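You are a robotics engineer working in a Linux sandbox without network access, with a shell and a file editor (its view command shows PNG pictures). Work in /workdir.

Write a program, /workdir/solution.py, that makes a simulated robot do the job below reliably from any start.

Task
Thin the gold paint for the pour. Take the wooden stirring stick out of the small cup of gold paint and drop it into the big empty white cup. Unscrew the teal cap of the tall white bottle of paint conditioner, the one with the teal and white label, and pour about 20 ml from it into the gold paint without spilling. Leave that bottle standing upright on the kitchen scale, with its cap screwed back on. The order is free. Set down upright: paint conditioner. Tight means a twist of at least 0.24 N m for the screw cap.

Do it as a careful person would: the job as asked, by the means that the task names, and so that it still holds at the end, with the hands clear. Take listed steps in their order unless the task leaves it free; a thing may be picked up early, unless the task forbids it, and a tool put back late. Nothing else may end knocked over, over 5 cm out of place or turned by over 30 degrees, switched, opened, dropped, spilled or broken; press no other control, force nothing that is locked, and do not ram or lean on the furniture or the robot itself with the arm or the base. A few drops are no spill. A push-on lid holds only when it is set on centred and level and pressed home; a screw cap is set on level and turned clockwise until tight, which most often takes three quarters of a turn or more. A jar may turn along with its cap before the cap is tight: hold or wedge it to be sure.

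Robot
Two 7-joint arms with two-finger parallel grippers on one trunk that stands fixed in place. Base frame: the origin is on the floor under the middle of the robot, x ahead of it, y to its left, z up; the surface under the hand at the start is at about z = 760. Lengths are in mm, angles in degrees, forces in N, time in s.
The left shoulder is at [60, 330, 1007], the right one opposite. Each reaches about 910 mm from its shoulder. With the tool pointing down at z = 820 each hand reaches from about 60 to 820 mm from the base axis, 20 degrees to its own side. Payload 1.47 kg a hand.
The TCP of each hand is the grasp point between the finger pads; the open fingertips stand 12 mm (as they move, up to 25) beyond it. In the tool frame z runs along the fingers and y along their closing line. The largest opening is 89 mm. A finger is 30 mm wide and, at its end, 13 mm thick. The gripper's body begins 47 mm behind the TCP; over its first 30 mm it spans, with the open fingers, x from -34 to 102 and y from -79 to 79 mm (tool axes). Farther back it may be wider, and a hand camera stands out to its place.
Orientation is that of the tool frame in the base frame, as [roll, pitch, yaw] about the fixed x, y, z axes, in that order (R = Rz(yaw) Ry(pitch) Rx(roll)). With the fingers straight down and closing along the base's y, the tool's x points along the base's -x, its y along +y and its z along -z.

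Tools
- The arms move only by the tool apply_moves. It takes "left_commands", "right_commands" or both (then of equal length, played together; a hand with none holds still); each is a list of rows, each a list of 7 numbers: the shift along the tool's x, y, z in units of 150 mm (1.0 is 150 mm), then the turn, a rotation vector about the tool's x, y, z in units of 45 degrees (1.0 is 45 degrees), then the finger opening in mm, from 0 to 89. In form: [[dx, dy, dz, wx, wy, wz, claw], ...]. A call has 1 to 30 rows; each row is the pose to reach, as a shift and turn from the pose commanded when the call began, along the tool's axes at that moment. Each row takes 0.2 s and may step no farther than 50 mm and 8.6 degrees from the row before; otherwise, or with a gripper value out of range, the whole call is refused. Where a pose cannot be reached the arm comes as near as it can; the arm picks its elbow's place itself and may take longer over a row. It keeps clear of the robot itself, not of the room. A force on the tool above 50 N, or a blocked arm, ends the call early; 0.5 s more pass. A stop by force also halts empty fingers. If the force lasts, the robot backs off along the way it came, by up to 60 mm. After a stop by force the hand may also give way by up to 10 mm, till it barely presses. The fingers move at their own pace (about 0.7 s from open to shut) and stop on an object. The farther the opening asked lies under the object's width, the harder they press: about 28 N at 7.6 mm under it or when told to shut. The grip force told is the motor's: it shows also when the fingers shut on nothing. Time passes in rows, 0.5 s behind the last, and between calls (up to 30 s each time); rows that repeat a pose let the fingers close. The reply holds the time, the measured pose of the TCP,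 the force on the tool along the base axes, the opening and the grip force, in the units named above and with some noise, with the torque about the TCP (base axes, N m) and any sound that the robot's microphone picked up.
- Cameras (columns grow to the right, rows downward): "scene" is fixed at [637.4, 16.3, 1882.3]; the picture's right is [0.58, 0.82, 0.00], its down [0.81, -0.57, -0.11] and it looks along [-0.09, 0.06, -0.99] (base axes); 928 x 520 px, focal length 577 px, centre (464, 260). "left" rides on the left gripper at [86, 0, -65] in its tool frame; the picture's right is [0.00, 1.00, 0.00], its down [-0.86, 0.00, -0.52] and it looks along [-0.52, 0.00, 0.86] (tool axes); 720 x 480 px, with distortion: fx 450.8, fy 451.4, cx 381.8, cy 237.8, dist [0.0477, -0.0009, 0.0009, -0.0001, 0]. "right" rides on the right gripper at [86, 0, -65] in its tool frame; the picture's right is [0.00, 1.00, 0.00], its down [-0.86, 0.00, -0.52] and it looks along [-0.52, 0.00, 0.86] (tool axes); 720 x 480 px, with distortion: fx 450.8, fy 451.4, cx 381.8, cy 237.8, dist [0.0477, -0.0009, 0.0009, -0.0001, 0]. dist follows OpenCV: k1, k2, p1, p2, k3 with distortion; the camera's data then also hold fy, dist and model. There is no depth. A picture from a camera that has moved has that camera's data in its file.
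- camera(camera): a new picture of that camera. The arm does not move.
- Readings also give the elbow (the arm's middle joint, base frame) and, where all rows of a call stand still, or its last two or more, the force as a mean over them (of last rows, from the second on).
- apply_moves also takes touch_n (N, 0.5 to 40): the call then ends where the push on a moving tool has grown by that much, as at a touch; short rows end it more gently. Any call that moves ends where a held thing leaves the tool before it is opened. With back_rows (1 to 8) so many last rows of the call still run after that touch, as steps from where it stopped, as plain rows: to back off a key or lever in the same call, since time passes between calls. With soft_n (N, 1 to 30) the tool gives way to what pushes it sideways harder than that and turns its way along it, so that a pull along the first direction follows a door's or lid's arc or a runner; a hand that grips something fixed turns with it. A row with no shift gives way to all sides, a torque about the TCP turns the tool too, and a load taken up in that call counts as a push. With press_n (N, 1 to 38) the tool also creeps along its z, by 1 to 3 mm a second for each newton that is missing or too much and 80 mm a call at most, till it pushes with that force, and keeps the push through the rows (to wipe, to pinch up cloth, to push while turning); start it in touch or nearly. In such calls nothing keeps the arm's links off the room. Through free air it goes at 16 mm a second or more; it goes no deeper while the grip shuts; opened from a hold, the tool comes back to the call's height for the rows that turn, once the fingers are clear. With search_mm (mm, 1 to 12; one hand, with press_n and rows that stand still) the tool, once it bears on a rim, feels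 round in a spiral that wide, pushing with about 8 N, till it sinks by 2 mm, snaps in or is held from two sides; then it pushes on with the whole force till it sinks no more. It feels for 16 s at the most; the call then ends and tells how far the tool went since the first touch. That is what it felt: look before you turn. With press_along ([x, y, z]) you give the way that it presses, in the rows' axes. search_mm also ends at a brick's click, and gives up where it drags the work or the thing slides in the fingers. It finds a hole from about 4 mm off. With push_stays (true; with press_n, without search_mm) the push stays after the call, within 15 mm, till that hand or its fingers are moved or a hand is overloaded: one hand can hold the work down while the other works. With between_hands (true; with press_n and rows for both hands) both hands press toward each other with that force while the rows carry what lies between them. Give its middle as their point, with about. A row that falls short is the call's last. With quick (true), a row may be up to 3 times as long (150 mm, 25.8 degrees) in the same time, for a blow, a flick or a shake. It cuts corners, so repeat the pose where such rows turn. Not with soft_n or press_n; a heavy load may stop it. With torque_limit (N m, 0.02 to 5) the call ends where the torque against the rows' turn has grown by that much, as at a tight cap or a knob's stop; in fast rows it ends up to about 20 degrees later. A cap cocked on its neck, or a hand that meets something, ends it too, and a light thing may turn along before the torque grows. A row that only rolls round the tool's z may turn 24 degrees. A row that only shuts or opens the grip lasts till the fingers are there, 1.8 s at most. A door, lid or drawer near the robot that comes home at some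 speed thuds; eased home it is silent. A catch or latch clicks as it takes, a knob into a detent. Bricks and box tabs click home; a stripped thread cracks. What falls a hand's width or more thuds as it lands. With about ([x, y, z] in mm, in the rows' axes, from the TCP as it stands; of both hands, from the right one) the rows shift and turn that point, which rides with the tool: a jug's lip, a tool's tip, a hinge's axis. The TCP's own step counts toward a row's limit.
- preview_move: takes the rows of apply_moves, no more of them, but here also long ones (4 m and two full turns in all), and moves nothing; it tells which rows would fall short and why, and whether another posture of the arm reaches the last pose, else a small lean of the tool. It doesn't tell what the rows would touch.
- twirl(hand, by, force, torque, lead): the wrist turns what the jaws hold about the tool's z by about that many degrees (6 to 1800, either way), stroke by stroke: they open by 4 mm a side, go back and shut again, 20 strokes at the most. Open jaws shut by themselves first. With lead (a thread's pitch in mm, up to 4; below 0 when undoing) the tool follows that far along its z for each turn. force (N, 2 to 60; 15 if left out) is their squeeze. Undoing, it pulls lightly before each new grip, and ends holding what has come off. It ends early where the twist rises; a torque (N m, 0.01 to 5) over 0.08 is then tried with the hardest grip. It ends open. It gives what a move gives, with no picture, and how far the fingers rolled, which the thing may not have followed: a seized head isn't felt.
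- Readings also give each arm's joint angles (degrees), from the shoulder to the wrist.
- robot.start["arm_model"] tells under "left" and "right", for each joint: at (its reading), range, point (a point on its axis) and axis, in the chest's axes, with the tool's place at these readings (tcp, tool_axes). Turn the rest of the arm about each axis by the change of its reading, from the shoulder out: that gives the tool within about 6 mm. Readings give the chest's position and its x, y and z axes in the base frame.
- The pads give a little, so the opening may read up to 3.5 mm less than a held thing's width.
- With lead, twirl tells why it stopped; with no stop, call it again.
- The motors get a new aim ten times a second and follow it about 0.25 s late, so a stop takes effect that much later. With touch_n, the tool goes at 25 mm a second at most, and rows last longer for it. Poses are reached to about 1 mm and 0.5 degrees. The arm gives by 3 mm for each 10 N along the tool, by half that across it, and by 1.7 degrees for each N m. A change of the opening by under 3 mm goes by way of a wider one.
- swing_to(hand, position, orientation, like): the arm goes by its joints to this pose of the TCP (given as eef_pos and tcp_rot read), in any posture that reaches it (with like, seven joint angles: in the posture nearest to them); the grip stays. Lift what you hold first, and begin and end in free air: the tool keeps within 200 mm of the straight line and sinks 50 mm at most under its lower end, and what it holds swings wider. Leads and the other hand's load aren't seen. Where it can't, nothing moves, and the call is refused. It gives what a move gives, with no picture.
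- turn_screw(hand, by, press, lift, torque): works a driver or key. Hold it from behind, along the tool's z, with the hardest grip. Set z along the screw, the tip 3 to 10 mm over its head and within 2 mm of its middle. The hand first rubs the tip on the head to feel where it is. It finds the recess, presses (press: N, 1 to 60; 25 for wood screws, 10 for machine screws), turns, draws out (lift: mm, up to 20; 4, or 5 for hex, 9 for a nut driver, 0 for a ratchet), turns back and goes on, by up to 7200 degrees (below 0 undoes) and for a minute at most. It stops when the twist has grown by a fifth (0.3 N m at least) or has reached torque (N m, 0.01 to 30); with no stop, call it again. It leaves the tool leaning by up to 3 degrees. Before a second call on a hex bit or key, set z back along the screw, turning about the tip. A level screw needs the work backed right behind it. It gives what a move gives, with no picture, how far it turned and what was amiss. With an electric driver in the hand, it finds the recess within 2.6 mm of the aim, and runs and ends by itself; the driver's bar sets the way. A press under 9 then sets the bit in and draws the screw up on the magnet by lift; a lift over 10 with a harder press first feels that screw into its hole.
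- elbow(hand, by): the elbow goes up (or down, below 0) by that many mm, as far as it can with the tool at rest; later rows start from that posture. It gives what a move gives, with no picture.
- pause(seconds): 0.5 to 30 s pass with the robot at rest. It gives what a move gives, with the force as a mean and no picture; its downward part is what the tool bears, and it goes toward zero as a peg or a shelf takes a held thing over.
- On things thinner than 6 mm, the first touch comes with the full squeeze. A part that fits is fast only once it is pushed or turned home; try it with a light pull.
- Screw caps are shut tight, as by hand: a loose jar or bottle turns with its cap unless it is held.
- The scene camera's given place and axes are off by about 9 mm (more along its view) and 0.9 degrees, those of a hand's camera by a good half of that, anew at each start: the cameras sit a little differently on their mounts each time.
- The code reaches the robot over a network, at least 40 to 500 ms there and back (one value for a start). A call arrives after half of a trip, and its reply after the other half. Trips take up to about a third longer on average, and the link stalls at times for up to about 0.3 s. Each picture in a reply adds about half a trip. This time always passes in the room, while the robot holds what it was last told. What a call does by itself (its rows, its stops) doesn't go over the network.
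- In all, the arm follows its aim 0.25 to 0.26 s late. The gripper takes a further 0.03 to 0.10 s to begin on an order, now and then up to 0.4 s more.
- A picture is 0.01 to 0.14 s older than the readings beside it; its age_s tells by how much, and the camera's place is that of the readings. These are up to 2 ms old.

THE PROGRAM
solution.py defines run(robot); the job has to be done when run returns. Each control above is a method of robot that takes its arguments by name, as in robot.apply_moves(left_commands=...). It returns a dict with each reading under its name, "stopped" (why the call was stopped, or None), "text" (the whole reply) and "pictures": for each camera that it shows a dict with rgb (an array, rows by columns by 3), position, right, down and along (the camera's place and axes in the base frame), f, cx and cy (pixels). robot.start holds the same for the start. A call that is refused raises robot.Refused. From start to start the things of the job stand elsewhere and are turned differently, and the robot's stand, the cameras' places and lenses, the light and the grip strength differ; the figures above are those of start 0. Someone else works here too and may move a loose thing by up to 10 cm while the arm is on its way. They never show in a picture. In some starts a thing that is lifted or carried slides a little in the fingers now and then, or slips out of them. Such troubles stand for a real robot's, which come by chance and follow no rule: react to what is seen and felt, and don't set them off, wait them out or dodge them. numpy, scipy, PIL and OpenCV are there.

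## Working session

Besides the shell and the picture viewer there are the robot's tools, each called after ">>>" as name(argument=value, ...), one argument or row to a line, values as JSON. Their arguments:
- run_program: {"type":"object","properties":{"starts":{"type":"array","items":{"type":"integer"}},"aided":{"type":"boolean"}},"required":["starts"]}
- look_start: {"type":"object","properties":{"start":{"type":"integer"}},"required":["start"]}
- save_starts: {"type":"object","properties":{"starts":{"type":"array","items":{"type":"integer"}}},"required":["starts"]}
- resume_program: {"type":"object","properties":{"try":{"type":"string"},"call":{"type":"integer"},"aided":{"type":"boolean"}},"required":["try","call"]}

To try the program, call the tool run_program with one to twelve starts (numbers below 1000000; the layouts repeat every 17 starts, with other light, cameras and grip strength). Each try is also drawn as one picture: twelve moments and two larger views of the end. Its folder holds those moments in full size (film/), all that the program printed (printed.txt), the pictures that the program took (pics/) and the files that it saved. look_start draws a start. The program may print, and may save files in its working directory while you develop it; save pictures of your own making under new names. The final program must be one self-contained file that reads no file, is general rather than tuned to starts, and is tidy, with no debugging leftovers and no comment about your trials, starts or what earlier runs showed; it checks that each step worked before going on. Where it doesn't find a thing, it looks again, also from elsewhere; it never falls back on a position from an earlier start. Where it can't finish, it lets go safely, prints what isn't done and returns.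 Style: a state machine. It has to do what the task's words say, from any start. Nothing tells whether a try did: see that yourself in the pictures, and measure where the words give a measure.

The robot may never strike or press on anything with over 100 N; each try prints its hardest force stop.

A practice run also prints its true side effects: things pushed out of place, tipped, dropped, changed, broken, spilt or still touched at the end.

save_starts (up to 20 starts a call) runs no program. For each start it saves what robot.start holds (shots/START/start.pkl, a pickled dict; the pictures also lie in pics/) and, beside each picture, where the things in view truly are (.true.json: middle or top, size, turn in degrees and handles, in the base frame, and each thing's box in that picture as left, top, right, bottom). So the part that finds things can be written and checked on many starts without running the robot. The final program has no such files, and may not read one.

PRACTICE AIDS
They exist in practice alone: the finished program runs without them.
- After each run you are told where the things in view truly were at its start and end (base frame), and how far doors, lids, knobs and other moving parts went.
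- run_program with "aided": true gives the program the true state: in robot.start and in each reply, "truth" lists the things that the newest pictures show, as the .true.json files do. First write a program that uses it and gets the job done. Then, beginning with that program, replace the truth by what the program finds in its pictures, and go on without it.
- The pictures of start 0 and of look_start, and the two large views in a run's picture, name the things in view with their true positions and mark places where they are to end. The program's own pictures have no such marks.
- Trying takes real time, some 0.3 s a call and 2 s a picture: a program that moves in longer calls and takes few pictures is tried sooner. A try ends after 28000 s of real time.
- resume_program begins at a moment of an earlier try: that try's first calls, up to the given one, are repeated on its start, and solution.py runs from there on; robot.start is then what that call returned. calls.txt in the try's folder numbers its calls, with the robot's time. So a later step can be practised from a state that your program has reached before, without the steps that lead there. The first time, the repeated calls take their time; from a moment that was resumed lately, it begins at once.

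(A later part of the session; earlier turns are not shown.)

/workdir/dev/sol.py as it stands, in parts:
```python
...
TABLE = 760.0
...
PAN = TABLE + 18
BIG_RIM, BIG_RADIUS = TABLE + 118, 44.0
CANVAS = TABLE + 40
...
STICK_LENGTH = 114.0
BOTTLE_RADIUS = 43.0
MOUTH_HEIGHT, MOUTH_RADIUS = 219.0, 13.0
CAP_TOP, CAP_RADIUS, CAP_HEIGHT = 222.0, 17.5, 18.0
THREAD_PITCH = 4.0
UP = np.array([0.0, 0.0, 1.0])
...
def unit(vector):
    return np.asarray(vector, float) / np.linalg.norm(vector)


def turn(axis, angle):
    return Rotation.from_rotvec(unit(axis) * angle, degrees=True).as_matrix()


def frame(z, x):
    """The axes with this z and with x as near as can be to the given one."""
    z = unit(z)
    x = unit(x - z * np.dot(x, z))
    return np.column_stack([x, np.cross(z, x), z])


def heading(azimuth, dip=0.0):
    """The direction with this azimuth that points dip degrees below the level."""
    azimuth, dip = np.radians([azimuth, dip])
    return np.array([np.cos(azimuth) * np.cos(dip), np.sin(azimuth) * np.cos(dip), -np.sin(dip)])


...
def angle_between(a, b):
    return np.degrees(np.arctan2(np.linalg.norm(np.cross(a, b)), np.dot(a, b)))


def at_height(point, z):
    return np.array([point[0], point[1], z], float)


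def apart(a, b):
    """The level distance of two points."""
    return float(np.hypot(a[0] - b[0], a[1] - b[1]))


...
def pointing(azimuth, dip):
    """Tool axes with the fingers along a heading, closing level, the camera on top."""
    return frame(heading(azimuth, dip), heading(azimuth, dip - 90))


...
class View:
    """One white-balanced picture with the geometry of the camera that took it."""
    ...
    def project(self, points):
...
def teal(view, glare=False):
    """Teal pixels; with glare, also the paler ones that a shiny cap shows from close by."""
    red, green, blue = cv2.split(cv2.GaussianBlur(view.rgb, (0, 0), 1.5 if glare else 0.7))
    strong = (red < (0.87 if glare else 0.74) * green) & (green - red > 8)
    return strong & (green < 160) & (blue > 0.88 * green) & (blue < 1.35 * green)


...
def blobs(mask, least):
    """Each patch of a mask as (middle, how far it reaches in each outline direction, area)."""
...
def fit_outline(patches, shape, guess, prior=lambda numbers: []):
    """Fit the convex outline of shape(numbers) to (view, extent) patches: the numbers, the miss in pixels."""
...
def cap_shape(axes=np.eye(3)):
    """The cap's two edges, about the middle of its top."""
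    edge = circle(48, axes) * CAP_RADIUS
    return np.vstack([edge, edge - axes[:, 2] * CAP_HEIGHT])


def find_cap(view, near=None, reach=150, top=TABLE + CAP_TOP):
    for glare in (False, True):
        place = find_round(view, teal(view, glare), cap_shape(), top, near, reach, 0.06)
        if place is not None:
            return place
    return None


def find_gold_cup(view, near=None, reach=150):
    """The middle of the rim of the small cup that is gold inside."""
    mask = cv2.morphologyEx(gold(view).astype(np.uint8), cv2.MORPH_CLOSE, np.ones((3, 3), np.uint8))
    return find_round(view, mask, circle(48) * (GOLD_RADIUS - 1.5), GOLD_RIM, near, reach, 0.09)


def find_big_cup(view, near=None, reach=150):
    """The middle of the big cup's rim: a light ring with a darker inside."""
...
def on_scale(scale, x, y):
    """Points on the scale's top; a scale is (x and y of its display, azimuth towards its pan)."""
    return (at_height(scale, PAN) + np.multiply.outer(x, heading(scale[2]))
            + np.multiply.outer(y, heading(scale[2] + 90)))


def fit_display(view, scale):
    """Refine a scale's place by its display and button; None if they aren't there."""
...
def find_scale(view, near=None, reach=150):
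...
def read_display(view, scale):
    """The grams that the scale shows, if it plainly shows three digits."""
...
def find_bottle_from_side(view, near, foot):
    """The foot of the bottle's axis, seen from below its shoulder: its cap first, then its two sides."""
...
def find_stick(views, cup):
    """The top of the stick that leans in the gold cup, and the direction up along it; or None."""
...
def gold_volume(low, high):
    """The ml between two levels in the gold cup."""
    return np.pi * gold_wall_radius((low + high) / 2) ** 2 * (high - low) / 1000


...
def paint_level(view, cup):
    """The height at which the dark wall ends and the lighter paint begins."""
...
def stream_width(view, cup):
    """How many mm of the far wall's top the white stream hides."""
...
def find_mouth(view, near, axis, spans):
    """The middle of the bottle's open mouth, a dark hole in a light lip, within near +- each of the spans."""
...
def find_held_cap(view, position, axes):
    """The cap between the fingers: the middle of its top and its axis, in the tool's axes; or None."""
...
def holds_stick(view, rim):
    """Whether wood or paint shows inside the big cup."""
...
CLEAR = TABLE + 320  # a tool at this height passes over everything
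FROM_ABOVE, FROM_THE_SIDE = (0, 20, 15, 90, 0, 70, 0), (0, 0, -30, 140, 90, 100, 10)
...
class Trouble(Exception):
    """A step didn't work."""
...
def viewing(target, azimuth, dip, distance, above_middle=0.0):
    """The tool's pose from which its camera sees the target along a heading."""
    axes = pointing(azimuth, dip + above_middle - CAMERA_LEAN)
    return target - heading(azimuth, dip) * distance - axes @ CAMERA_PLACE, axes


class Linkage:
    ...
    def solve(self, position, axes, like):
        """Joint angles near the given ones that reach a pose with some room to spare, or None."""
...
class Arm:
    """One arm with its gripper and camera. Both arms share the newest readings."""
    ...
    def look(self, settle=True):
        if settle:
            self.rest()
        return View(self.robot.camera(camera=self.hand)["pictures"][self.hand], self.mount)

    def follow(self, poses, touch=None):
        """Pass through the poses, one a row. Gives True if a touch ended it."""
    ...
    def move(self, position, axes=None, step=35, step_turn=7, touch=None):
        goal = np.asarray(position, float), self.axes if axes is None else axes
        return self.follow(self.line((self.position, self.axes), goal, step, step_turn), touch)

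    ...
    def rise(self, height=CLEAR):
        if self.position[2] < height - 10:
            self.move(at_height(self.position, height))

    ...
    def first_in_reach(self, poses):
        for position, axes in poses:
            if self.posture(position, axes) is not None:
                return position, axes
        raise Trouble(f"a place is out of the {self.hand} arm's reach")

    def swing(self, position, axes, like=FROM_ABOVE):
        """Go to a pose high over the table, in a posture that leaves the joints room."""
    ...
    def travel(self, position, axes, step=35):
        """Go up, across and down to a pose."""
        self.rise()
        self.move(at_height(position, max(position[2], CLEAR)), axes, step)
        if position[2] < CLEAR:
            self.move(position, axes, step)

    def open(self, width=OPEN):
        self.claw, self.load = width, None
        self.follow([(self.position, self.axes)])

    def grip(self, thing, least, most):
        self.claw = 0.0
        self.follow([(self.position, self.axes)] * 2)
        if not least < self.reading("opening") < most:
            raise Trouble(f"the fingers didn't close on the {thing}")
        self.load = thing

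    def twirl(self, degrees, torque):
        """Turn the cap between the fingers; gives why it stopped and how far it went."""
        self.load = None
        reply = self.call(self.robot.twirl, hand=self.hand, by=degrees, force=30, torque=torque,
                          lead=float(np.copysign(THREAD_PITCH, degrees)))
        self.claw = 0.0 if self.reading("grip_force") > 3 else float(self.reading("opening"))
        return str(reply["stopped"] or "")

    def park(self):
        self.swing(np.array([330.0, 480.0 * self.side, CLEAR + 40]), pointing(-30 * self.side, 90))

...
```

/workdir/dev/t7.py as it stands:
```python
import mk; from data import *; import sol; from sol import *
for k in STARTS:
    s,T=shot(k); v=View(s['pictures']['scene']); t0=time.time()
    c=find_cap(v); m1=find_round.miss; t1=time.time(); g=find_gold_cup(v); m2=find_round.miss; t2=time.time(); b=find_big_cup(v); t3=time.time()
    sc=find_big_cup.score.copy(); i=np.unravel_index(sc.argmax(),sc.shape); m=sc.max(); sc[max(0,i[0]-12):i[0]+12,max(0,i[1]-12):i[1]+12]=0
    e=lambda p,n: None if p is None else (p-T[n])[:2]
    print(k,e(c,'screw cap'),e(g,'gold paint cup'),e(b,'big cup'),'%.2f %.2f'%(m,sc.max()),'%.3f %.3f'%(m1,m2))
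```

```bash
cd /workdir/dev; cat > src/d_job.py <<'E'


# ---------------------------------------------------------------- the job

WANTED = 20.0  # ml, and about as many grams
GRIP_HEIGHT = 128.0  # of the left hand over the bottle's foot
PAN_AHEAD = 104.0  # from the display's middle to the pan's
TIGHT = 0.4  # N m


def level_grip(azimuth, tilt=0.0):
    """The left tool's axes on the bottle, camera down; a tilt tips the mouth to the right."""
    return turn(heading(azimuth), tilt) @ frame(heading(azimuth), -UP)


class Spout:
    """The left tool's poses that tip the bottle over a cup, clear of the canvas."""

    def __init__(self, cup, azimuth):
        self.cup, self.azimuth = cup, azimuth
        self.mouth = np.array([GRIP_HEIGHT - MOUTH_HEIGHT, 0.0, 0.0])  # in the tool's axes

    def pose(self, tilt):
        lip = level_grip(self.azimuth, 83) @ (self.mouth - [0, MOUTH_RADIUS, 0])
        cos, sin = np.cos(np.radians(max(tilt, 18))), np.sin(np.radians(max(tilt, 18)))
        height = CANVAS + max(22 + GRIP_HEIGHT * cos + BOTTLE_RADIUS * sin, 101.0)
        return at_height(self.cup + 3 * heading(self.azimuth + 90) - lip, height), level_grip(self.azimuth, tilt)

    def sweep(self, start, end, step):
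        return [self.pose(tilt) for tilt in np.linspace(start, end, int(abs(end - start) / step) + 2)[1:]]

    def doorstep(self):
        """The pose by which the upright bottle goes round the cup."""
        position, axes = self.pose(0)
        return position - 150 * heading(self.azimuth), axes


class Job:
    """The state machine. Each state does one step, checks it and names the next state."""

    def __init__(self, robot):
        self.robot = robot
        readings = dict(robot.start)
        self.left, self.right = Arm(robot, "left", readings), Arm(robot, "right", readings)
        self.first_scene = View(robot.start["pictures"]["scene"])
        self.gold_cup = self.big_cup = self.scale = self.spout = None
        self.stick_foot = None  # in the right tool's axes
        self.level = None  # of the paint before any pouring
        self.full_weight = None
        self.poured = 0.0
        self.pours = 0
        self.first_drop = 79.0  # a tilt at which nothing runs yet
        self.capped = True
        self.todo = ["stick in the big cup", "20 ml poured", "bottle on the scale", "cap screwed on"]

    def run(self):
        state, visits = "calibrate", {}
        while state != "finished":
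            visits[state] = visits.get(state, 0) + 1
            if visits[state] > 5:
                print(f"Giving up at the step '{state}'.")
                self.let_go()
                break
            log("==", state, self.left.readings["time_s"])  #DBG
            try:
                state = getattr(self, state)()
            except Slipped as slip:
                print(f"{state}: {slip}")
                state = f"recover_{slip.thing}"
            except Trouble as trouble:
                print(f"{state}: {trouble}")
        print("Not done: " + ", ".join(self.todo) + "." if self.todo else f"Done, with {self.poured:.0f} ml poured.")

    def mark(self, item, done=True):
        self.todo = [other for other in self.todo if other != item] + ([] if done else [item])

    # ------------------------------------------------------------ looking for things

    def scene(self):
        return View(self.robot.camera(camera="scene")["pictures"]["scene"])

    def spot(self, finder, name):
        """Roughly where a thing is: by the scene camera, past the arms if need be, or by a hand's."""
        place = finder(self.scene())
        if place is not None:
            return place
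        free = [arm for arm in (self.right, self.left) if arm is self.right or arm.claw > 0 and arm.position[2] > CLEAR - 50]
        for arm in free:
            arm.park()
        place = finder(self.scene())
        for arm in free:
            for x, y in ((480, 380), (480, 80), (780, 20), (760, 330)):
                if place is None:
                    target = np.array([x, y * arm.side, TABLE])
                    arm.swing(*viewing(target, arm.outwards(target), 85, 480))
                    place = finder(arm.look())
            if place is None:
                arm.park()
        if place is None:
            raise Trouble(f"the {name} isn't to be seen")
        return place

    @property
    def pan(self):
        return on_scale(self.scale, PAN_AHEAD, 0.0)

    def look_at_scale(self):
        """Bring the right camera over the display and find the scale anew."""
        for _ in range(3):
            if self.scale is None:
                self.scale = self.spot(find_scale, "scale")
            display = at_height(self.scale, PAN)
            pose = viewing(display, self.scale[2] - 75, 117.5, 360, 3.6)
            if apart(self.right.position, pose[0]) > 5:
                self.right.travel(*pose)
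            view = self.right.look()
            found = fit_display(view, self.scale)
            self.scale = find_scale(view, display) if found is None else found
            if self.scale is not None and apart(self.scale, display) < 35:
                log("scale", self.pan, self.scale[2])  #DBG
                return view
        raise Trouble("the scale's display isn't to be seen")

    # ------------------------------------------------------------ the stick

    def calibrate(self):
        self.right.calibrate()
        self.right.park()
        self.left.calibrate()
        self.left.park()
        return "take_stick"

    def take_stick(self):
        arm = self.right
        arm.rise()
        arm.open(40)
        cup, views = self.spot(find_gold_cup, "gold paint"), []
        for side in (-22, 24):
            pose = arm.first_in_reach(viewing(cup + 6 * UP, arm.outwards(cup) + side, dip, 220) for dip in (68, 60, 52))
            if not views:
                arm.swing(at_height(pose[0] - 60 * heading(arm.outwards(cup)), CLEAR), pose[1])
            arm.move(*pose)
            views.append(arm.look())
            before, cup = cup, find_gold_cup(views[-1], cup)
            if cup is None or apart(cup, before) > (60, 4)[len(views) - 1]:
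                raise Trouble("the gold paint isn't where it was seen")
        self.gold_cup, self.level = cup, np.mean([paint_level(view, cup) for view in views])
        stick = find_stick(views, cup)
        log("gold", cup, "level", self.level, "stick", getattr(find_stick, "d", None))  #DBG
        if stick is None:
            raise Trouble("the stick isn't to be seen in the gold paint")

        top, along = stick
        grasp, axes = arm.first_in_reach(self.stick_grasps(top, along))
        arm.place(grasp - 45 * axes[:, 2], axes)
        cup = find_gold_cup(arm.look(settle=False), cup)
        if cup is None or apart(cup, self.gold_cup) > 3:
            raise Trouble("the gold paint has been moved")
        arm.move(grasp - 12 * axes[:, 2], axes, step=12)
        if arm.move(grasp, axes, step=4, touch=3):
            raise Trouble("the fingers met something at the stick")
        arm.grip("stick", 1, 14)
        self.stick_foot = arm.axes.T @ (top - STICK_LENGTH * along - arm.position), arm.axes.T @ along
        arm.move(grasp + 40 * along, axes, step=8)
        arm.move(grasp + 60 * along + 70 * UP, axes, step=12)
        return "drop_stick"

    def stick_grasps(self, top, along):
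        """Poses that pinch the stick's top, by its edges where the arm can, else by its faces."""
        across = unit(np.cross(UP, along))
        outwards = self.right.outwards(top)
        for closing in sorted((across, np.cross(along, across)), key=lambda way: abs(way @ heading(outwards, 42))):
            for dip in (42, 36, 28):
                wish = heading(outwards, dip)
                axes = frame(wish - closing * (wish @ closing), UP)
                axes = frame(axes[:, 2], np.cross(closing * np.sign(closing @ axes[:, 1]), axes[:, 2]))
                yield top - 20 * along - 20 * axes[:, 2], axes

    def drop_stick(self):
        arm = self.right
        arm.rise(CLEAR - 40)
        rim = self.spot(find_big_cup, "big cup")
        foot, along = self.stick_foot
        axes = pointing(arm.outwards(rim), np.clip(90 - np.degrees(np.arctan2(along[0], -along[2])), 20, 110))
        for _ in range(4):
            arm.move(rim + 85 * UP - axes @ foot, axes, step=30)
            before, rim = rim, find_big_cup(arm.look(), rim)
            if rim is None:
                raise Trouble("the big cup isn't where it was seen")
            if apart(rim, before) < 8:
                break
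        else:
            raise Trouble("the big cup doesn't stay in place")
        log("big cup", rim)  #DBG
        self.big_cup, hover = rim, arm.position
        low = rim - 75 * UP - axes @ foot
        arm.move(rim + 15 * UP - axes @ foot, axes, step=20)
        if arm.move(at_height(low, max(low[2], BIG_RIM + 36)), axes, step=5, touch=3):
            raise Trouble("the stick met something over the big cup")
        arm.open(35)
        arm.move(hover, axes)
        view = arm.look()
        rim = find_big_cup(view, rim)
        if rim is None or not holds_stick(view, rim):
            return "recover_stick"
        self.mark("stick in the big cup")
        return "take_bottle"

    def recover_stick(self):
        raise Trouble("the stick is lost")

    # ------------------------------------------------------------ the bottle

    def take_bottle(self):
        arm = self.left
        if arm.position[2] < CLEAR - 50:
            self.withdraw_left()
        if self.scale is None:
            self.look_at_scale()
        self.right.travel(at_height(self.pan + [-60, -230, 0], CLEAR), pointing(-40, 90))
        foot = at_height(self.spot(find_cap, "bottle"), TABLE)
        azimuth = np.clip(arm.outwards(foot) - 65, -95, -50)
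        ahead, axes = heading(azimuth), level_grip(azimuth)
        arm.swing(foot + (GRIP_HEIGHT + 250) * UP - 140 * ahead, axes, FROM_THE_SIDE)
        cap = find_cap(self.scene(), foot)
        if cap is not None and apart(cap, foot) > 15:
            raise Trouble("the bottle has been moved")
        arm.move(foot + GRIP_HEIGHT * UP - 140 * ahead, axes)
        for _ in range(6):
            foot = find_bottle_from_side(arm.look(), foot, TABLE)
            if foot is None:
                raise Trouble("the bottle isn't where it was seen")
            offset = axes.T @ (foot + GRIP_HEIGHT * UP - arm.position)
            log("bottle", foot, offset)  #DBG
            if abs(offset[1]) < 4 and 60 < offset[2] < 80:
                break
            arm.move(foot + GRIP_HEIGHT * UP - (70 if abs(offset[1]) < 35 else 130) * ahead, axes, step=25)
        else:
            raise Trouble("the bottle doesn't stay in place")
        grasp = foot + GRIP_HEIGHT * UP
        arm.move(grasp - 45 * ahead, axes, step=12)
        arm.place(grasp - 30 * ahead, axes, step=8, tolerance=0.8)
        if arm.move(grasp, axes, step=3, touch=3):
            raise Trouble("a finger met the bottle")
        arm.grip("bottle", 78, 87.5)
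        arm.move(grasp + 48 * UP, axes, step=12)
        return "set_on_scale"

    def withdraw_left(self):
        arm = self.left
        arm.open()
        arm.move(arm.position - 24 * arm.axes[:, 2], step=6)
        arm.move(arm.position - 60 * arm.axes[:, 2], step=20)
        arm.rise(CLEAR + 50)

    def over_pan(self, height):
        return self.pan + (GRIP_HEIGHT + height) * UP, level_grip(self.left.outwards(self.pan) - 22)

    def set_on_scale(self):
        arm = self.left
        arm.move(*self.over_pan(max(30, arm.position[2] - PAN - GRIP_HEIGHT)), step=22, step_turn=4)
        arm.move(*self.over_pan(30), step=15)
        for _ in range(3):
            self.look_at_scale()
            if apart(arm.position, self.pan) < 6:
                break
            self.right.rise()
            arm.move(*self.over_pan(30), step=15, step_turn=4)
        if not arm.move(*self.over_pan(-10), step=2.5, touch=5):
            raise Trouble("the bottle didn't meet the scale")
        arm.open()
        return "unscrew" if self.capped else "weigh"

    def hold_bottle(self):
        """Take hold of the bottle that stands between the open fingers."""
        arm = self.left
        if arm.load is None:
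            if abs(arm.position[2] - PAN - GRIP_HEIGHT) > 2:
                arm.move(at_height(arm.position, PAN + GRIP_HEIGHT), step=4)
            arm.grip("bottle", 78, 87.5)

    def recover_bottle(self):
        raise Trouble("the bottle is lost")

    # ------------------------------------------------------------ the cap

    def unscrew(self):
        arm = self.right
        self.hold_bottle()
        self.mark("bottle on the scale")
        axes = pointing(self.scale[2] - 75, 90)
        top = at_height(self.left.position, PAN + CAP_TOP)
        arm.rise(top[2] + 60)
        arm.open(50)
        arm.move(top + 60 * UP, axes)
        top = find_cap(arm.look(), top, 30, top[2])
        if top is None:
            raise Trouble("the cap isn't on the bottle")
        log("cap", top, self.left.position)  #DBG
        arm.place(top + 27 * UP, axes, step=12, tolerance=0.8)
        if arm.move(top + 2 * UP, axes, step=4, touch=4):
            raise Trouble("a finger met the cap")
        self.mark("cap screwed on", False)
        if "come off" not in arm.twirl(-1080, 1.0):
            raise Trouble("the cap hasn't come off")
        arm.load, self.capped = "cap", False
        arm.move(arm.position + 50 * UP, step=10)
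        return "weigh"

    def weigh(self):
        self.left.open()
        readings = []
        for _ in range(4):
            grams = read_display(self.look_at_scale(), self.scale)
            log("grams", grams, read_display.d)  #DBG
            if grams is not None and grams > 200:
                readings.append(grams)
                if len(readings) > 1 and abs(readings[-1] - readings[-2]) <= 1:
                    break
        else:
            raise Trouble("the scale shows no steady weight")
        self.mark("bottle on the scale")
        weight = np.mean(readings[-2:])
        if self.full_weight is None:
            self.full_weight = weight
        self.poured = self.full_weight - weight
        log("poured", self.poured)  #DBG
        if self.poured < WANTED - 3 and self.pours < 3:
            return "carry_to_paint"
        self.mark("20 ml poured", abs(self.poured - WANTED) <= 5)
        return "screw_on"

    def screw_on(self):
        arm = self.right
        self.hold_bottle()
        axes = pointing(arm.outwards(self.pan), 90)
        mouth = at_height(self.left.position, PAN + MOUTH_HEIGHT)
        arm.rise(mouth[2] + 65)
        arm.move(mouth + 65 * UP, axes)
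        view = arm.look()
        mouth = find_mouth(view, mouth, UP, 15 * np.eye(3)[:2])
        held = find_held_cap(view, arm.position, arm.axes)
        log("mouth", mouth, find_mouth.s, "held", getattr(find_held_cap, "d", None), self.left.position)  #DBG
        if mouth is None or held is None:
            raise Trouble("the cap and the bottle's mouth aren't both to be seen")
        top, axis = held
        if angle_between(axis, -UP) > 4:
            axes = axes @ turn(np.cross(axis, -UP), angle_between(axis, -UP))
        seat = at_height(mouth, PAN + CAP_TOP + THREAD_PITCH) - axes @ top
        arm.place(seat + 18 * UP, axes, step=12)
        touched = arm.move(seat - 7 * UP, axes, step=2, touch=3)
        log("seated", touched, arm.position - seat)  #DBG
        if not touched or arm.position[2] > seat[2] + 5:
            raise Trouble("the cap didn't go onto the neck")
        self.capped = True
        return "tighten"

    def tighten(self):
        arm = self.right
        tight = "torque" in arm.twirl(720, TIGHT)
        arm.open(52)
        arm.move(arm.position + 55 * UP, step=15)
        view, top = arm.look(), at_height(self.left.position, PAN + CAP_TOP)
        patch = min(blobs(teal(view, glare=True), 1500), key=lambda patch: np.linalg.norm(patch[0] - view.project(top)), default=None)
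        if patch is None:
            return "recover_cap"
        top, miss = fit_outline([(view, patch[1])], lambda place: cap_shape() + place, top)
        log("tight", tight, top, miss)  #DBG
        if not tight:
            arm.place(top + 27 * UP, arm.axes, step=12)
            arm.move(top + 2 * UP, step=4, touch=4)
            raise Trouble("the cap isn't tight yet")
        self.mark("cap screwed on")
        return "clear_hands"

    def recover_cap(self):
        raise Trouble("the cap is lost")

    # ------------------------------------------------------------ the pour

    def watch_paint(self):
        """Bring the right camera to the gold cup and find the cup anew."""
        arm = self.right
        for _ in range(3):
            if self.gold_cup is None:
                self.gold_cup = self.spot(find_gold_cup, "gold paint")
            cup = self.gold_cup
            pose = arm.first_in_reach(viewing(cup, arm.outwards(cup) + side, 54, 215, 8) for side in (32, 22, 10))
            if apart(arm.position, pose[0]) > 5:
                arm.travel(pose[0] + 70 * UP, pose[1])
                self.gold_cup = find_gold_cup(arm.look(), cup)
                if self.gold_cup is None or apart(self.gold_cup, cup) > 12:
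                    continue
                arm.move(*pose)
            self.gold_cup = find_gold_cup(arm.look(), cup)
            if self.gold_cup is not None and apart(self.gold_cup, cup) < 12:
                return self.gold_cup
        raise Trouble("the gold paint doesn't stay in place")

    def plan_spout(self, cup):
        """The way to hold the bottle that leaves the elbow and the wrist the most room."""
        def strain(spout):
            joints = self.left.linkage.solve(*spout.pose(84), (15, 65, 10, 60, 160, 40, -60))
            return np.inf if joints is None else max((joints[4] - 150) / 25, (60 - joints[3]) / 35)

        spout = min((Spout(cup, self.left.outwards(cup) + side) for side in range(-12, 9, 2)), key=strain)
        if strain(spout) == np.inf:
            raise Trouble("the gold paint is out of the left arm's reach")
        return spout

    def carry_to_paint(self):
        arm = self.left
        self.hold_bottle()
        self.spout = self.plan_spout(self.watch_paint())
        log("spout", self.spout.cup, self.spout.azimuth)  #DBG
        self.mark("bottle on the scale", False)
        arm.move(at_height(arm.position, self.spout.pose(0)[0][2]), step=12)
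        arm.move(*self.spout.doorstep(), step=22, step_turn=4)
        cup = find_gold_cup(self.right.look(settle=False), self.gold_cup, 10)
        if cup is None:
            raise Trouble("the gold paint has been moved")
        arm.move(*self.spout.pose(0), step=20)
        return "pour"

    def pour(self):
        arm, spout = self.left, self.spout
        self.pours += 1
        arm.follow(spout.sweep(0, 60, 6) + spout.sweep(60, 70, 4))
        view = self.right.look()
        cup = find_gold_cup(view, spout.cup, 20)
        expected = arm.position + arm.axes @ spout.mouth
        sight = frame(expected - view.origin, UP).T
        mouth = find_mouth(view, expected, -arm.axes[:, 0], sight * [[22], [22], [18]])
        log("aim", cup, None if mouth is None else arm.axes.T @ (mouth - arm.position), find_mouth.s)  #DBG
        if cup is not None and mouth is not None:
            spout.cup, spout.mouth = cup, arm.axes.T @ (mouth - arm.position)
            arm.follow(spout.sweep(70, self.first_drop, 3))
            self.dose()
        return "stand_up"

    def dose(self):
        """Tip a little at a time and watch the paint rise; returns when it is time to tip back."""
        arm, spout, cup = self.left, self.spout, self.spout.cup
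        tilt, begun, history = self.first_drop, None, []
        while tilt < 92:
            view = self.right.look(settle=False)
            now = arm.readings["time_s"]
            volume, width = gold_volume(self.level, paint_level(view, cup)), stream_width(view, cup)
            history.append((now, volume))
            log("dose t %.1f tilt %.2f is %.2f V %.1f q %.2f w %.2f" % (now, tilt, angle_between(-arm.axes[:, 0], UP), volume, paint_level.d[1].max(), width))  #DBG
            if begun is None and width > 0.4:
                begun, self.first_drop = now, tilt - 0.5
                tilt += 0.3
            if begun is None:
                tilt += 0.7
            else:
                then, earlier = history[max(0, len(history) - 3)]
                rate = np.clip((volume - earlier) / max(now - then, 0.5), 0, 4)
                if volume + 1.6 * rate > WANTED or now - begun > 30:
                    return
                tilt += 0.25 if width < 1.5 else 0.1 if width < 3 else -0.1
            arm.follow([spout.pose(tilt)])

    def stand_up(self):
        arm, spout = self.left, self.spout
        tilt = angle_between(-arm.axes[:, 0], UP)
        if tilt > 72:
            arm.follow(spout.sweep(tilt, 72, 5) + [spout.pose(72)] * 4)
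            log("after V %.1f" % gold_volume(self.level, paint_level(self.right.look(settle=False), spout.cup)))  #DBG
        arm.follow(spout.sweep(min(tilt, 72), 0, 6))
        arm.move(*spout.doorstep(), step=20)
        return "set_on_scale"

    # ------------------------------------------------------------ the end

    def clear_hands(self):
        self.right.travel(at_height(self.pan + [-60, -200, 0], CLEAR), self.right.axes)
        self.withdraw_left()
        return "finished"

    def let_go(self):
        pass


def run(robot):
    with warnings.catch_warnings():
        warnings.simplefilter("ignore")
        Job(robot).run()
E
cat > dbg.py <<'E'

# ---- development only
import time as _time
_T0=_time.time()
np.set_printoptions(precision=1,suppress=True,linewidth=200)
def log(*a): print(*a,flush=True)
def log_reply(arm,control,r):
    h=arm.hand
    with open('moves.txt','a') as f: f.write('%6.1f %5.0f %s %s %s %s F%s op %.1f %.0f q%s\n'%(r['time_s'],_time.time()-_T0,h[0],getattr(control,'__name__','?'),r[h+'_eef_pos'],r[h+'_tcp_rot'],r[h+'_force'],r[h+'_opening'],r[h+'_grip_force'],np.round(r[h+'_joint angles']).astype(int).tolist()))
    for l in r['text'].split('\n'):
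        if l.strip() and not any(k in l for k in('_eef_pos','_tcp_rot','t_force','_ft_torque','_opening','_grip_force','_joint angles','_elbow','chest ','time_s','joints allow','mean force','changed by as much','strokes:')): print('   >> %.1f'%r['time_s'],l[:200])
E
cat > mk.py <<'E'
import glob,sys
src=''.join(open(f).read() for f in sorted(glob.glob('/workdir/dev/src/*.py')))
dev=src+open('/workdir/dev/dbg.py').read()
open('/workdir/dev/sol.py','w').write(dev)
final=''.join(l for l in src.splitlines(True) if '#DBG' not in l)
if __name__=='__main__':
    out=final if sys.argv[1]=='final' else dev
    compile(out,'solution.py','exec'); open('/workdir/solution.py','w').write(out); print(len(out.splitlines()),'lines')
E
python3 mk.py dev; python3 t7.py | cut -c1-80 | grep -c None; python3 -m pyflakes sol.py 2>&1 | head
```

```text
1262 lines
0
python3.13: No module named pyflakes
```

```bash
cd /workdir/dev && wc -l src/*.py dbg.py mk.py && cat src/a_head.py && cat src/c_arm.py
```

```text
   76 src/a_head.py
  453 src/b_vision.py
  234 src/c_arm.py
  488 src/d_job.py
   11 dbg.py
    8 mk.py
 1270 total
"""Thin the gold paint: stick into the big cup, 20 ml of conditioner, bottle capped on the scale.

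Lengths are in mm and angles in degrees, in the robot's base frame unless said otherwise.
"""
import warnings

import cv2
import numpy as np
from scipy.optimize import least_squares, minimize
from scipy.spatial.transform import Rotation

# The work place and the things in it.
TABLE = 760.0
TABLE_MIDDLE, TABLE_HALF = np.array([640.0, 0.0]), np.array([380.0, 660.0])
PAN = TABLE + 18
BIG_RIM, BIG_RADIUS = TABLE + 118, 44.0
CANVAS = TABLE + 40
GOLD_RIM, GOLD_RADIUS = CANVAS + 58, 26.0
STICK_LENGTH = 114.0
BOTTLE_RADIUS = 43.0
MOUTH_HEIGHT, MOUTH_RADIUS = 219.0, 13.0
CAP_TOP, CAP_RADIUS, CAP_HEIGHT = 222.0, 17.5, 18.0
THREAD_PITCH = 4.0

UP = np.array([0.0, 0.0, 1.0])


# ---------------------------------------------------------------- geometry

def unit(vector):
    return np.asarray(vector, float) / np.linalg.norm(vector)


def turn(axis, angle):
    return Rotation.from_rotvec(unit(axis) * angle, degrees=True).as_matrix()


def frame(z, x):
    """The axes with this z and with x as near as can be to the given one."""
    z = unit(z)
    x = unit(x - z * np.dot(x, z))
    return np.column_stack([x, np.cross(z, x), z])


def heading(azimuth, dip=0.0):
    """The direction with this azimuth that points dip degrees below the level."""
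    azimuth, dip = np.radians([azimuth, dip])
    return np.array([np.cos(azimuth) * np.cos(dip), np.sin(azimuth) * np.cos(dip), -np.sin(dip)])


def bearing(vector):
    return np.degrees(np.arctan2(vector[1], vector[0]))


def angle_between(a, b):
    return np.degrees(np.arctan2(np.linalg.norm(np.cross(a, b)), np.dot(a, b)))


def at_height(point, z):
    return np.array([point[0], point[1], z], float)


def apart(a, b):
    """The level distance of two points."""
    return float(np.hypot(a[0] - b[0], a[1] - b[1]))


def circle(count, axes=np.eye(3)):
    angles = np.arange(count) * 2 * np.pi / count
    return np.outer(np.cos(angles), axes[:, 0]) + np.outer(np.sin(angles), axes[:, 1])


def pointing(azimuth, dip):
    """Tool axes with the fingers along a heading, closing level, the camera on top."""
    return frame(heading(azimuth, dip), heading(azimuth, dip - 90))



# ---------------------------------------------------------------- the arms

CAMERA_PLACE, CAMERA_LEAN = np.array([86.0, 0.0, -65.0]), 31.1
OPEN = 89.0
CLEAR = TABLE + 320  # a tool at this height passes over everything
FROM_ABOVE, FROM_THE_SIDE = (0, 20, 15, 90, 0, 70, 0), (0, 0, -30, 140, 90, 100, 10)
NARROWEST = {"stick": 0.8, "cap": 14.0, "bottle": 70.0}


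class Trouble(Exception):
    """A step didn't work."""


class Slipped(Trouble):
    """A thing has left the fingers."""

    def __init__(self, thing):
        super().__init__(f"the {thing} slipped out of the fingers")
        self.thing = thing


def viewing(target, azimuth, dip, distance, above_middle=0.0):
    """The tool's pose from which its camera sees the target along a heading."""
    axes = pointing(azimuth, dip + above_middle - CAMERA_LEAN)
    return target - heading(azimuth, dip) * distance - axes @ CAMERA_PLACE, axes


class Linkage:
    """An arm's joints, to choose postures and to tell what is in reach."""

    def __init__(self, start, hand):
        model = start["arm_model"][hand]
        chest, chest_axes = np.array(start["chest position"]), np.array(start["chest axes"])
        self.zero = np.array(model["at"])
        self.low, self.high = np.array(model["range"]).T
        self.points = np.array(model["point"]) @ chest_axes + chest
        self.axes = np.array(model["axis"]) @ chest_axes
        self.tool = np.array(model["tcp"]) @ chest_axes + chest, (np.array(model["tool_axes"]) @ chest_axes).T

    def forward(self, joints):
        spin, shift, points, axes = np.eye(3), np.zeros(3), [], []
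        for point, axis, angle in zip(self.points, self.axes, joints - self.zero):
            points.append(spin @ point + shift)
            axes.append(spin @ axis)
            step = turn(axis, angle)
            shift, spin = shift + spin @ (point - step @ point), spin @ step
        return spin @ self.tool[0] + shift, spin @ self.tool[1], np.array(points), np.array(axes)

    def solve(self, position, axes, like):
        """Joint angles near the given ones that reach a pose with some room to spare, or None."""
        joints = np.array(like, float)
        low, high = np.maximum(self.low + 5, [-180, -180, -180, 25, -180, -180, -180]), self.high - 5
        for _ in range(120):
            at, at_axes, points, hinges = self.forward(joints)
            miss = np.append((position - at) / 300, Rotation.from_matrix(axes @ at_axes.T).as_rotvec())
            if np.linalg.norm(miss) < 2e-3:
                return joints
            slopes = np.vstack([np.cross(hinges, at - points).T / 300, hinges.T])
            step = slopes.T @ np.linalg.solve(slopes @ slopes.T + 1e-3 * np.eye(6), miss)
            joints = np.clip(joints + np.degrees(step) * min(1, 0.3 / np.abs(step).max()), low, high)
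        return None


class Arm:
    """One arm with its gripper and camera. Both arms share the newest readings."""

    def __init__(self, robot, hand, readings):
        self.robot, self.hand, self.readings = robot, hand, readings
        self.side = 1 if hand == "left" else -1
        self.linkage = Linkage(robot.start, hand)
        self.shoulder = self.linkage.points[0]
        self.mount = np.zeros(6)
        self.claw = OPEN
        self.load = None

    def reading(self, name):
        return np.array(self.readings[f"{self.hand}_{name}"], float)

    @property
    def position(self):
        return self.reading("eef_pos")

    @property
    def axes(self):
        return Rotation.from_euler("xyz", self.reading("tcp_rot"), degrees=True).as_matrix()

    def outwards(self, point):
        return bearing(point - self.shoulder)

    def call(self, control, **arguments):
        try:
            reply = control(**arguments)
        except self.robot.Refused as refusal:
            raise Trouble(f"the robot refused a move ({refusal})") from refusal
        self.readings.update(reply)
        log_reply(self, control, reply)  #DBG
        return reply

    def check_load(self):
        if self.load and self.reading("opening") < NARROWEST[self.load]:
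            thing, self.load = self.load, None
            raise Slipped(thing)

    def rest(self, seconds=0.5):
        self.call(self.robot.pause, seconds=seconds)
        self.check_load()

    def look(self, settle=True):
        if settle:
            self.rest()
        return View(self.robot.camera(camera=self.hand)["pictures"][self.hand], self.mount)

    def follow(self, poses, touch=None):
        """Pass through the poses, one a row. Gives True if a touch ended it."""
        origin, axes = self.position, self.axes
        options = {"touch_n": touch} if touch else {}
        for first in range(0, len(poses), 30):
            part = poses[first:first + 30]
            rows = [[*(axes.T @ (point - origin) / 150).tolist(),
                     *(Rotation.from_matrix(axes.T @ spin).as_rotvec(degrees=True) / 45).tolist(), self.claw]
                    for point, spin in part]
            reply = self.call(self.robot.apply_moves, **{f"{self.hand}_commands": rows}, **options)
            self.check_load()
            if reply["stopped"]:
                if touch:
                    return True
                raise Trouble(f"the {self.hand} arm was stopped ({reply['stopped']})")
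            origin, axes = part[-1]
        if np.linalg.norm(self.position - origin) > 15 or angle_between(self.axes[:, 2], axes[:, 2]) > 6:
            raise Trouble(f"the {self.hand} arm fell short of a pose")
        return False

    def line(self, start, end, step, step_turn):
        """Poses along a straight line. A long roll goes the way that the wrist has room for."""
        (origin, axes), (position, goal) = start, end
        lean = angle_between(axes[:, 2], goal[:, 2])
        hinge = np.cross(axes[:, 2], goal[:, 2]) if lean > 1e-3 else UP
        roll = bearing(((turn(hinge, lean) @ axes).T @ goal)[:, 0])
        wrist = -self.side * self.reading("joint angles")[6]
        if abs(wrist + roll) > 165 and abs(roll) > 20:
            roll = min(roll, roll - 360 * np.sign(roll), key=lambda way: abs(wrist + way))
        count = int(max(1, np.ceil(np.linalg.norm(position - origin) / step), np.ceil(np.hypot(lean, roll) / step_turn)))
        return [(origin + (position - origin) * share, turn(hinge, lean * share) @ axes @ turn(UP, roll * share))
                for share in np.arange(1, count + 1) / count]

    def move(self, position, axes=None, step=35, step_turn=7, touch=None):
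        goal = np.asarray(position, float), self.axes if axes is None else axes
        return self.follow(self.line((self.position, self.axes), goal, step, step_turn), touch)

    def place(self, position, axes, step=20, tolerance=0.6):
        """Move, and take out what is left of the error."""
        self.move(position, axes, step)
        for _ in range(3):
            self.rest()
            if np.linalg.norm(self.position - position) < tolerance:
                break
            self.move(position, axes)

    def rise(self, height=CLEAR):
        if self.position[2] < height - 10:
            self.move(at_height(self.position, height))

    def posture(self, position, axes, like=FROM_ABOVE):
        like = np.array(like, float)
        if like[2] > 0:
            like[0] = -self.side * self.outwards(position) - 10
        return self.linkage.solve(position, axes, like)

    def first_in_reach(self, poses):
        for position, axes in poses:
            if self.posture(position, axes) is not None:
                return position, axes
        raise Trouble(f"a place is out of the {self.hand} arm's reach")

    def swing(self, position, axes, like=FROM_ABOVE):
        """Go to a pose high over the table, in a posture that leaves the joints room."""
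        self.rise()
        joints = self.posture(position, axes, like)
        angles = Rotation.from_matrix(axes).as_euler("xyz", degrees=True)
        try:
            reply = self.call(self.robot.swing_to, hand=self.hand, position=position.tolist(), orientation=angles.tolist(),
                              **({} if joints is None else {"like": joints.tolist()}))
        except Trouble:
            self.move(position, axes)
            return
        self.check_load()
        if reply["stopped"]:
            raise Trouble(f"the {self.hand} arm was stopped ({reply['stopped']})")

    def travel(self, position, axes, step=35):
        """Go up, across and down to a pose."""
        self.rise()
        self.move(at_height(position, max(position[2], CLEAR)), axes, step)
        if position[2] < CLEAR:
            self.move(position, axes, step)

    def open(self, width=OPEN):
        self.claw, self.load = width, None
        self.follow([(self.position, self.axes)])

    def grip(self, thing, least, most):
        self.claw = 0.0
        self.follow([(self.position, self.axes)] * 2)
        if not least < self.reading("opening") < most:
            raise Trouble(f"the fingers didn't close on the {thing}")
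        self.load = thing

    def twirl(self, degrees, torque):
        """Turn the cap between the fingers; gives why it stopped and how far it went."""
        self.load = None
        reply = self.call(self.robot.twirl, hand=self.hand, by=degrees, force=30, torque=torque,
                          lead=float(np.copysign(THREAD_PITCH, degrees)))
        self.claw = 0.0 if self.reading("grip_force") > 3 else float(self.reading("opening"))
        return str(reply["stopped"] or "")

    def park(self):
        self.swing(np.array([330.0, 480.0 * self.side, CLEAR + 40]), pointing(-30 * self.side, 90))

    def calibrate(self):
        """Find how the camera sits, from views of the table that are turned against each other."""
        views = [View(self.robot.start["pictures"][self.hand])]
        for middle in ((520, 260), (600, 180)):
            target = np.array([middle[0], middle[1] * self.side, TABLE])
            for azimuth, dip in ((170, 121), (110, 121), (45, 96)):
                self.swing(*viewing(target, -self.side * azimuth, dip, 420 / np.sin(np.radians(dip))))
                views.append(self.look())
            mount = mount_error(views)
            if mount is not None:
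                self.mount = mount
                log("mount", self.hand, mount.round(3).tolist())  #DBG
                return
        raise Trouble(f"the {self.hand} camera couldn't be calibrated")
```

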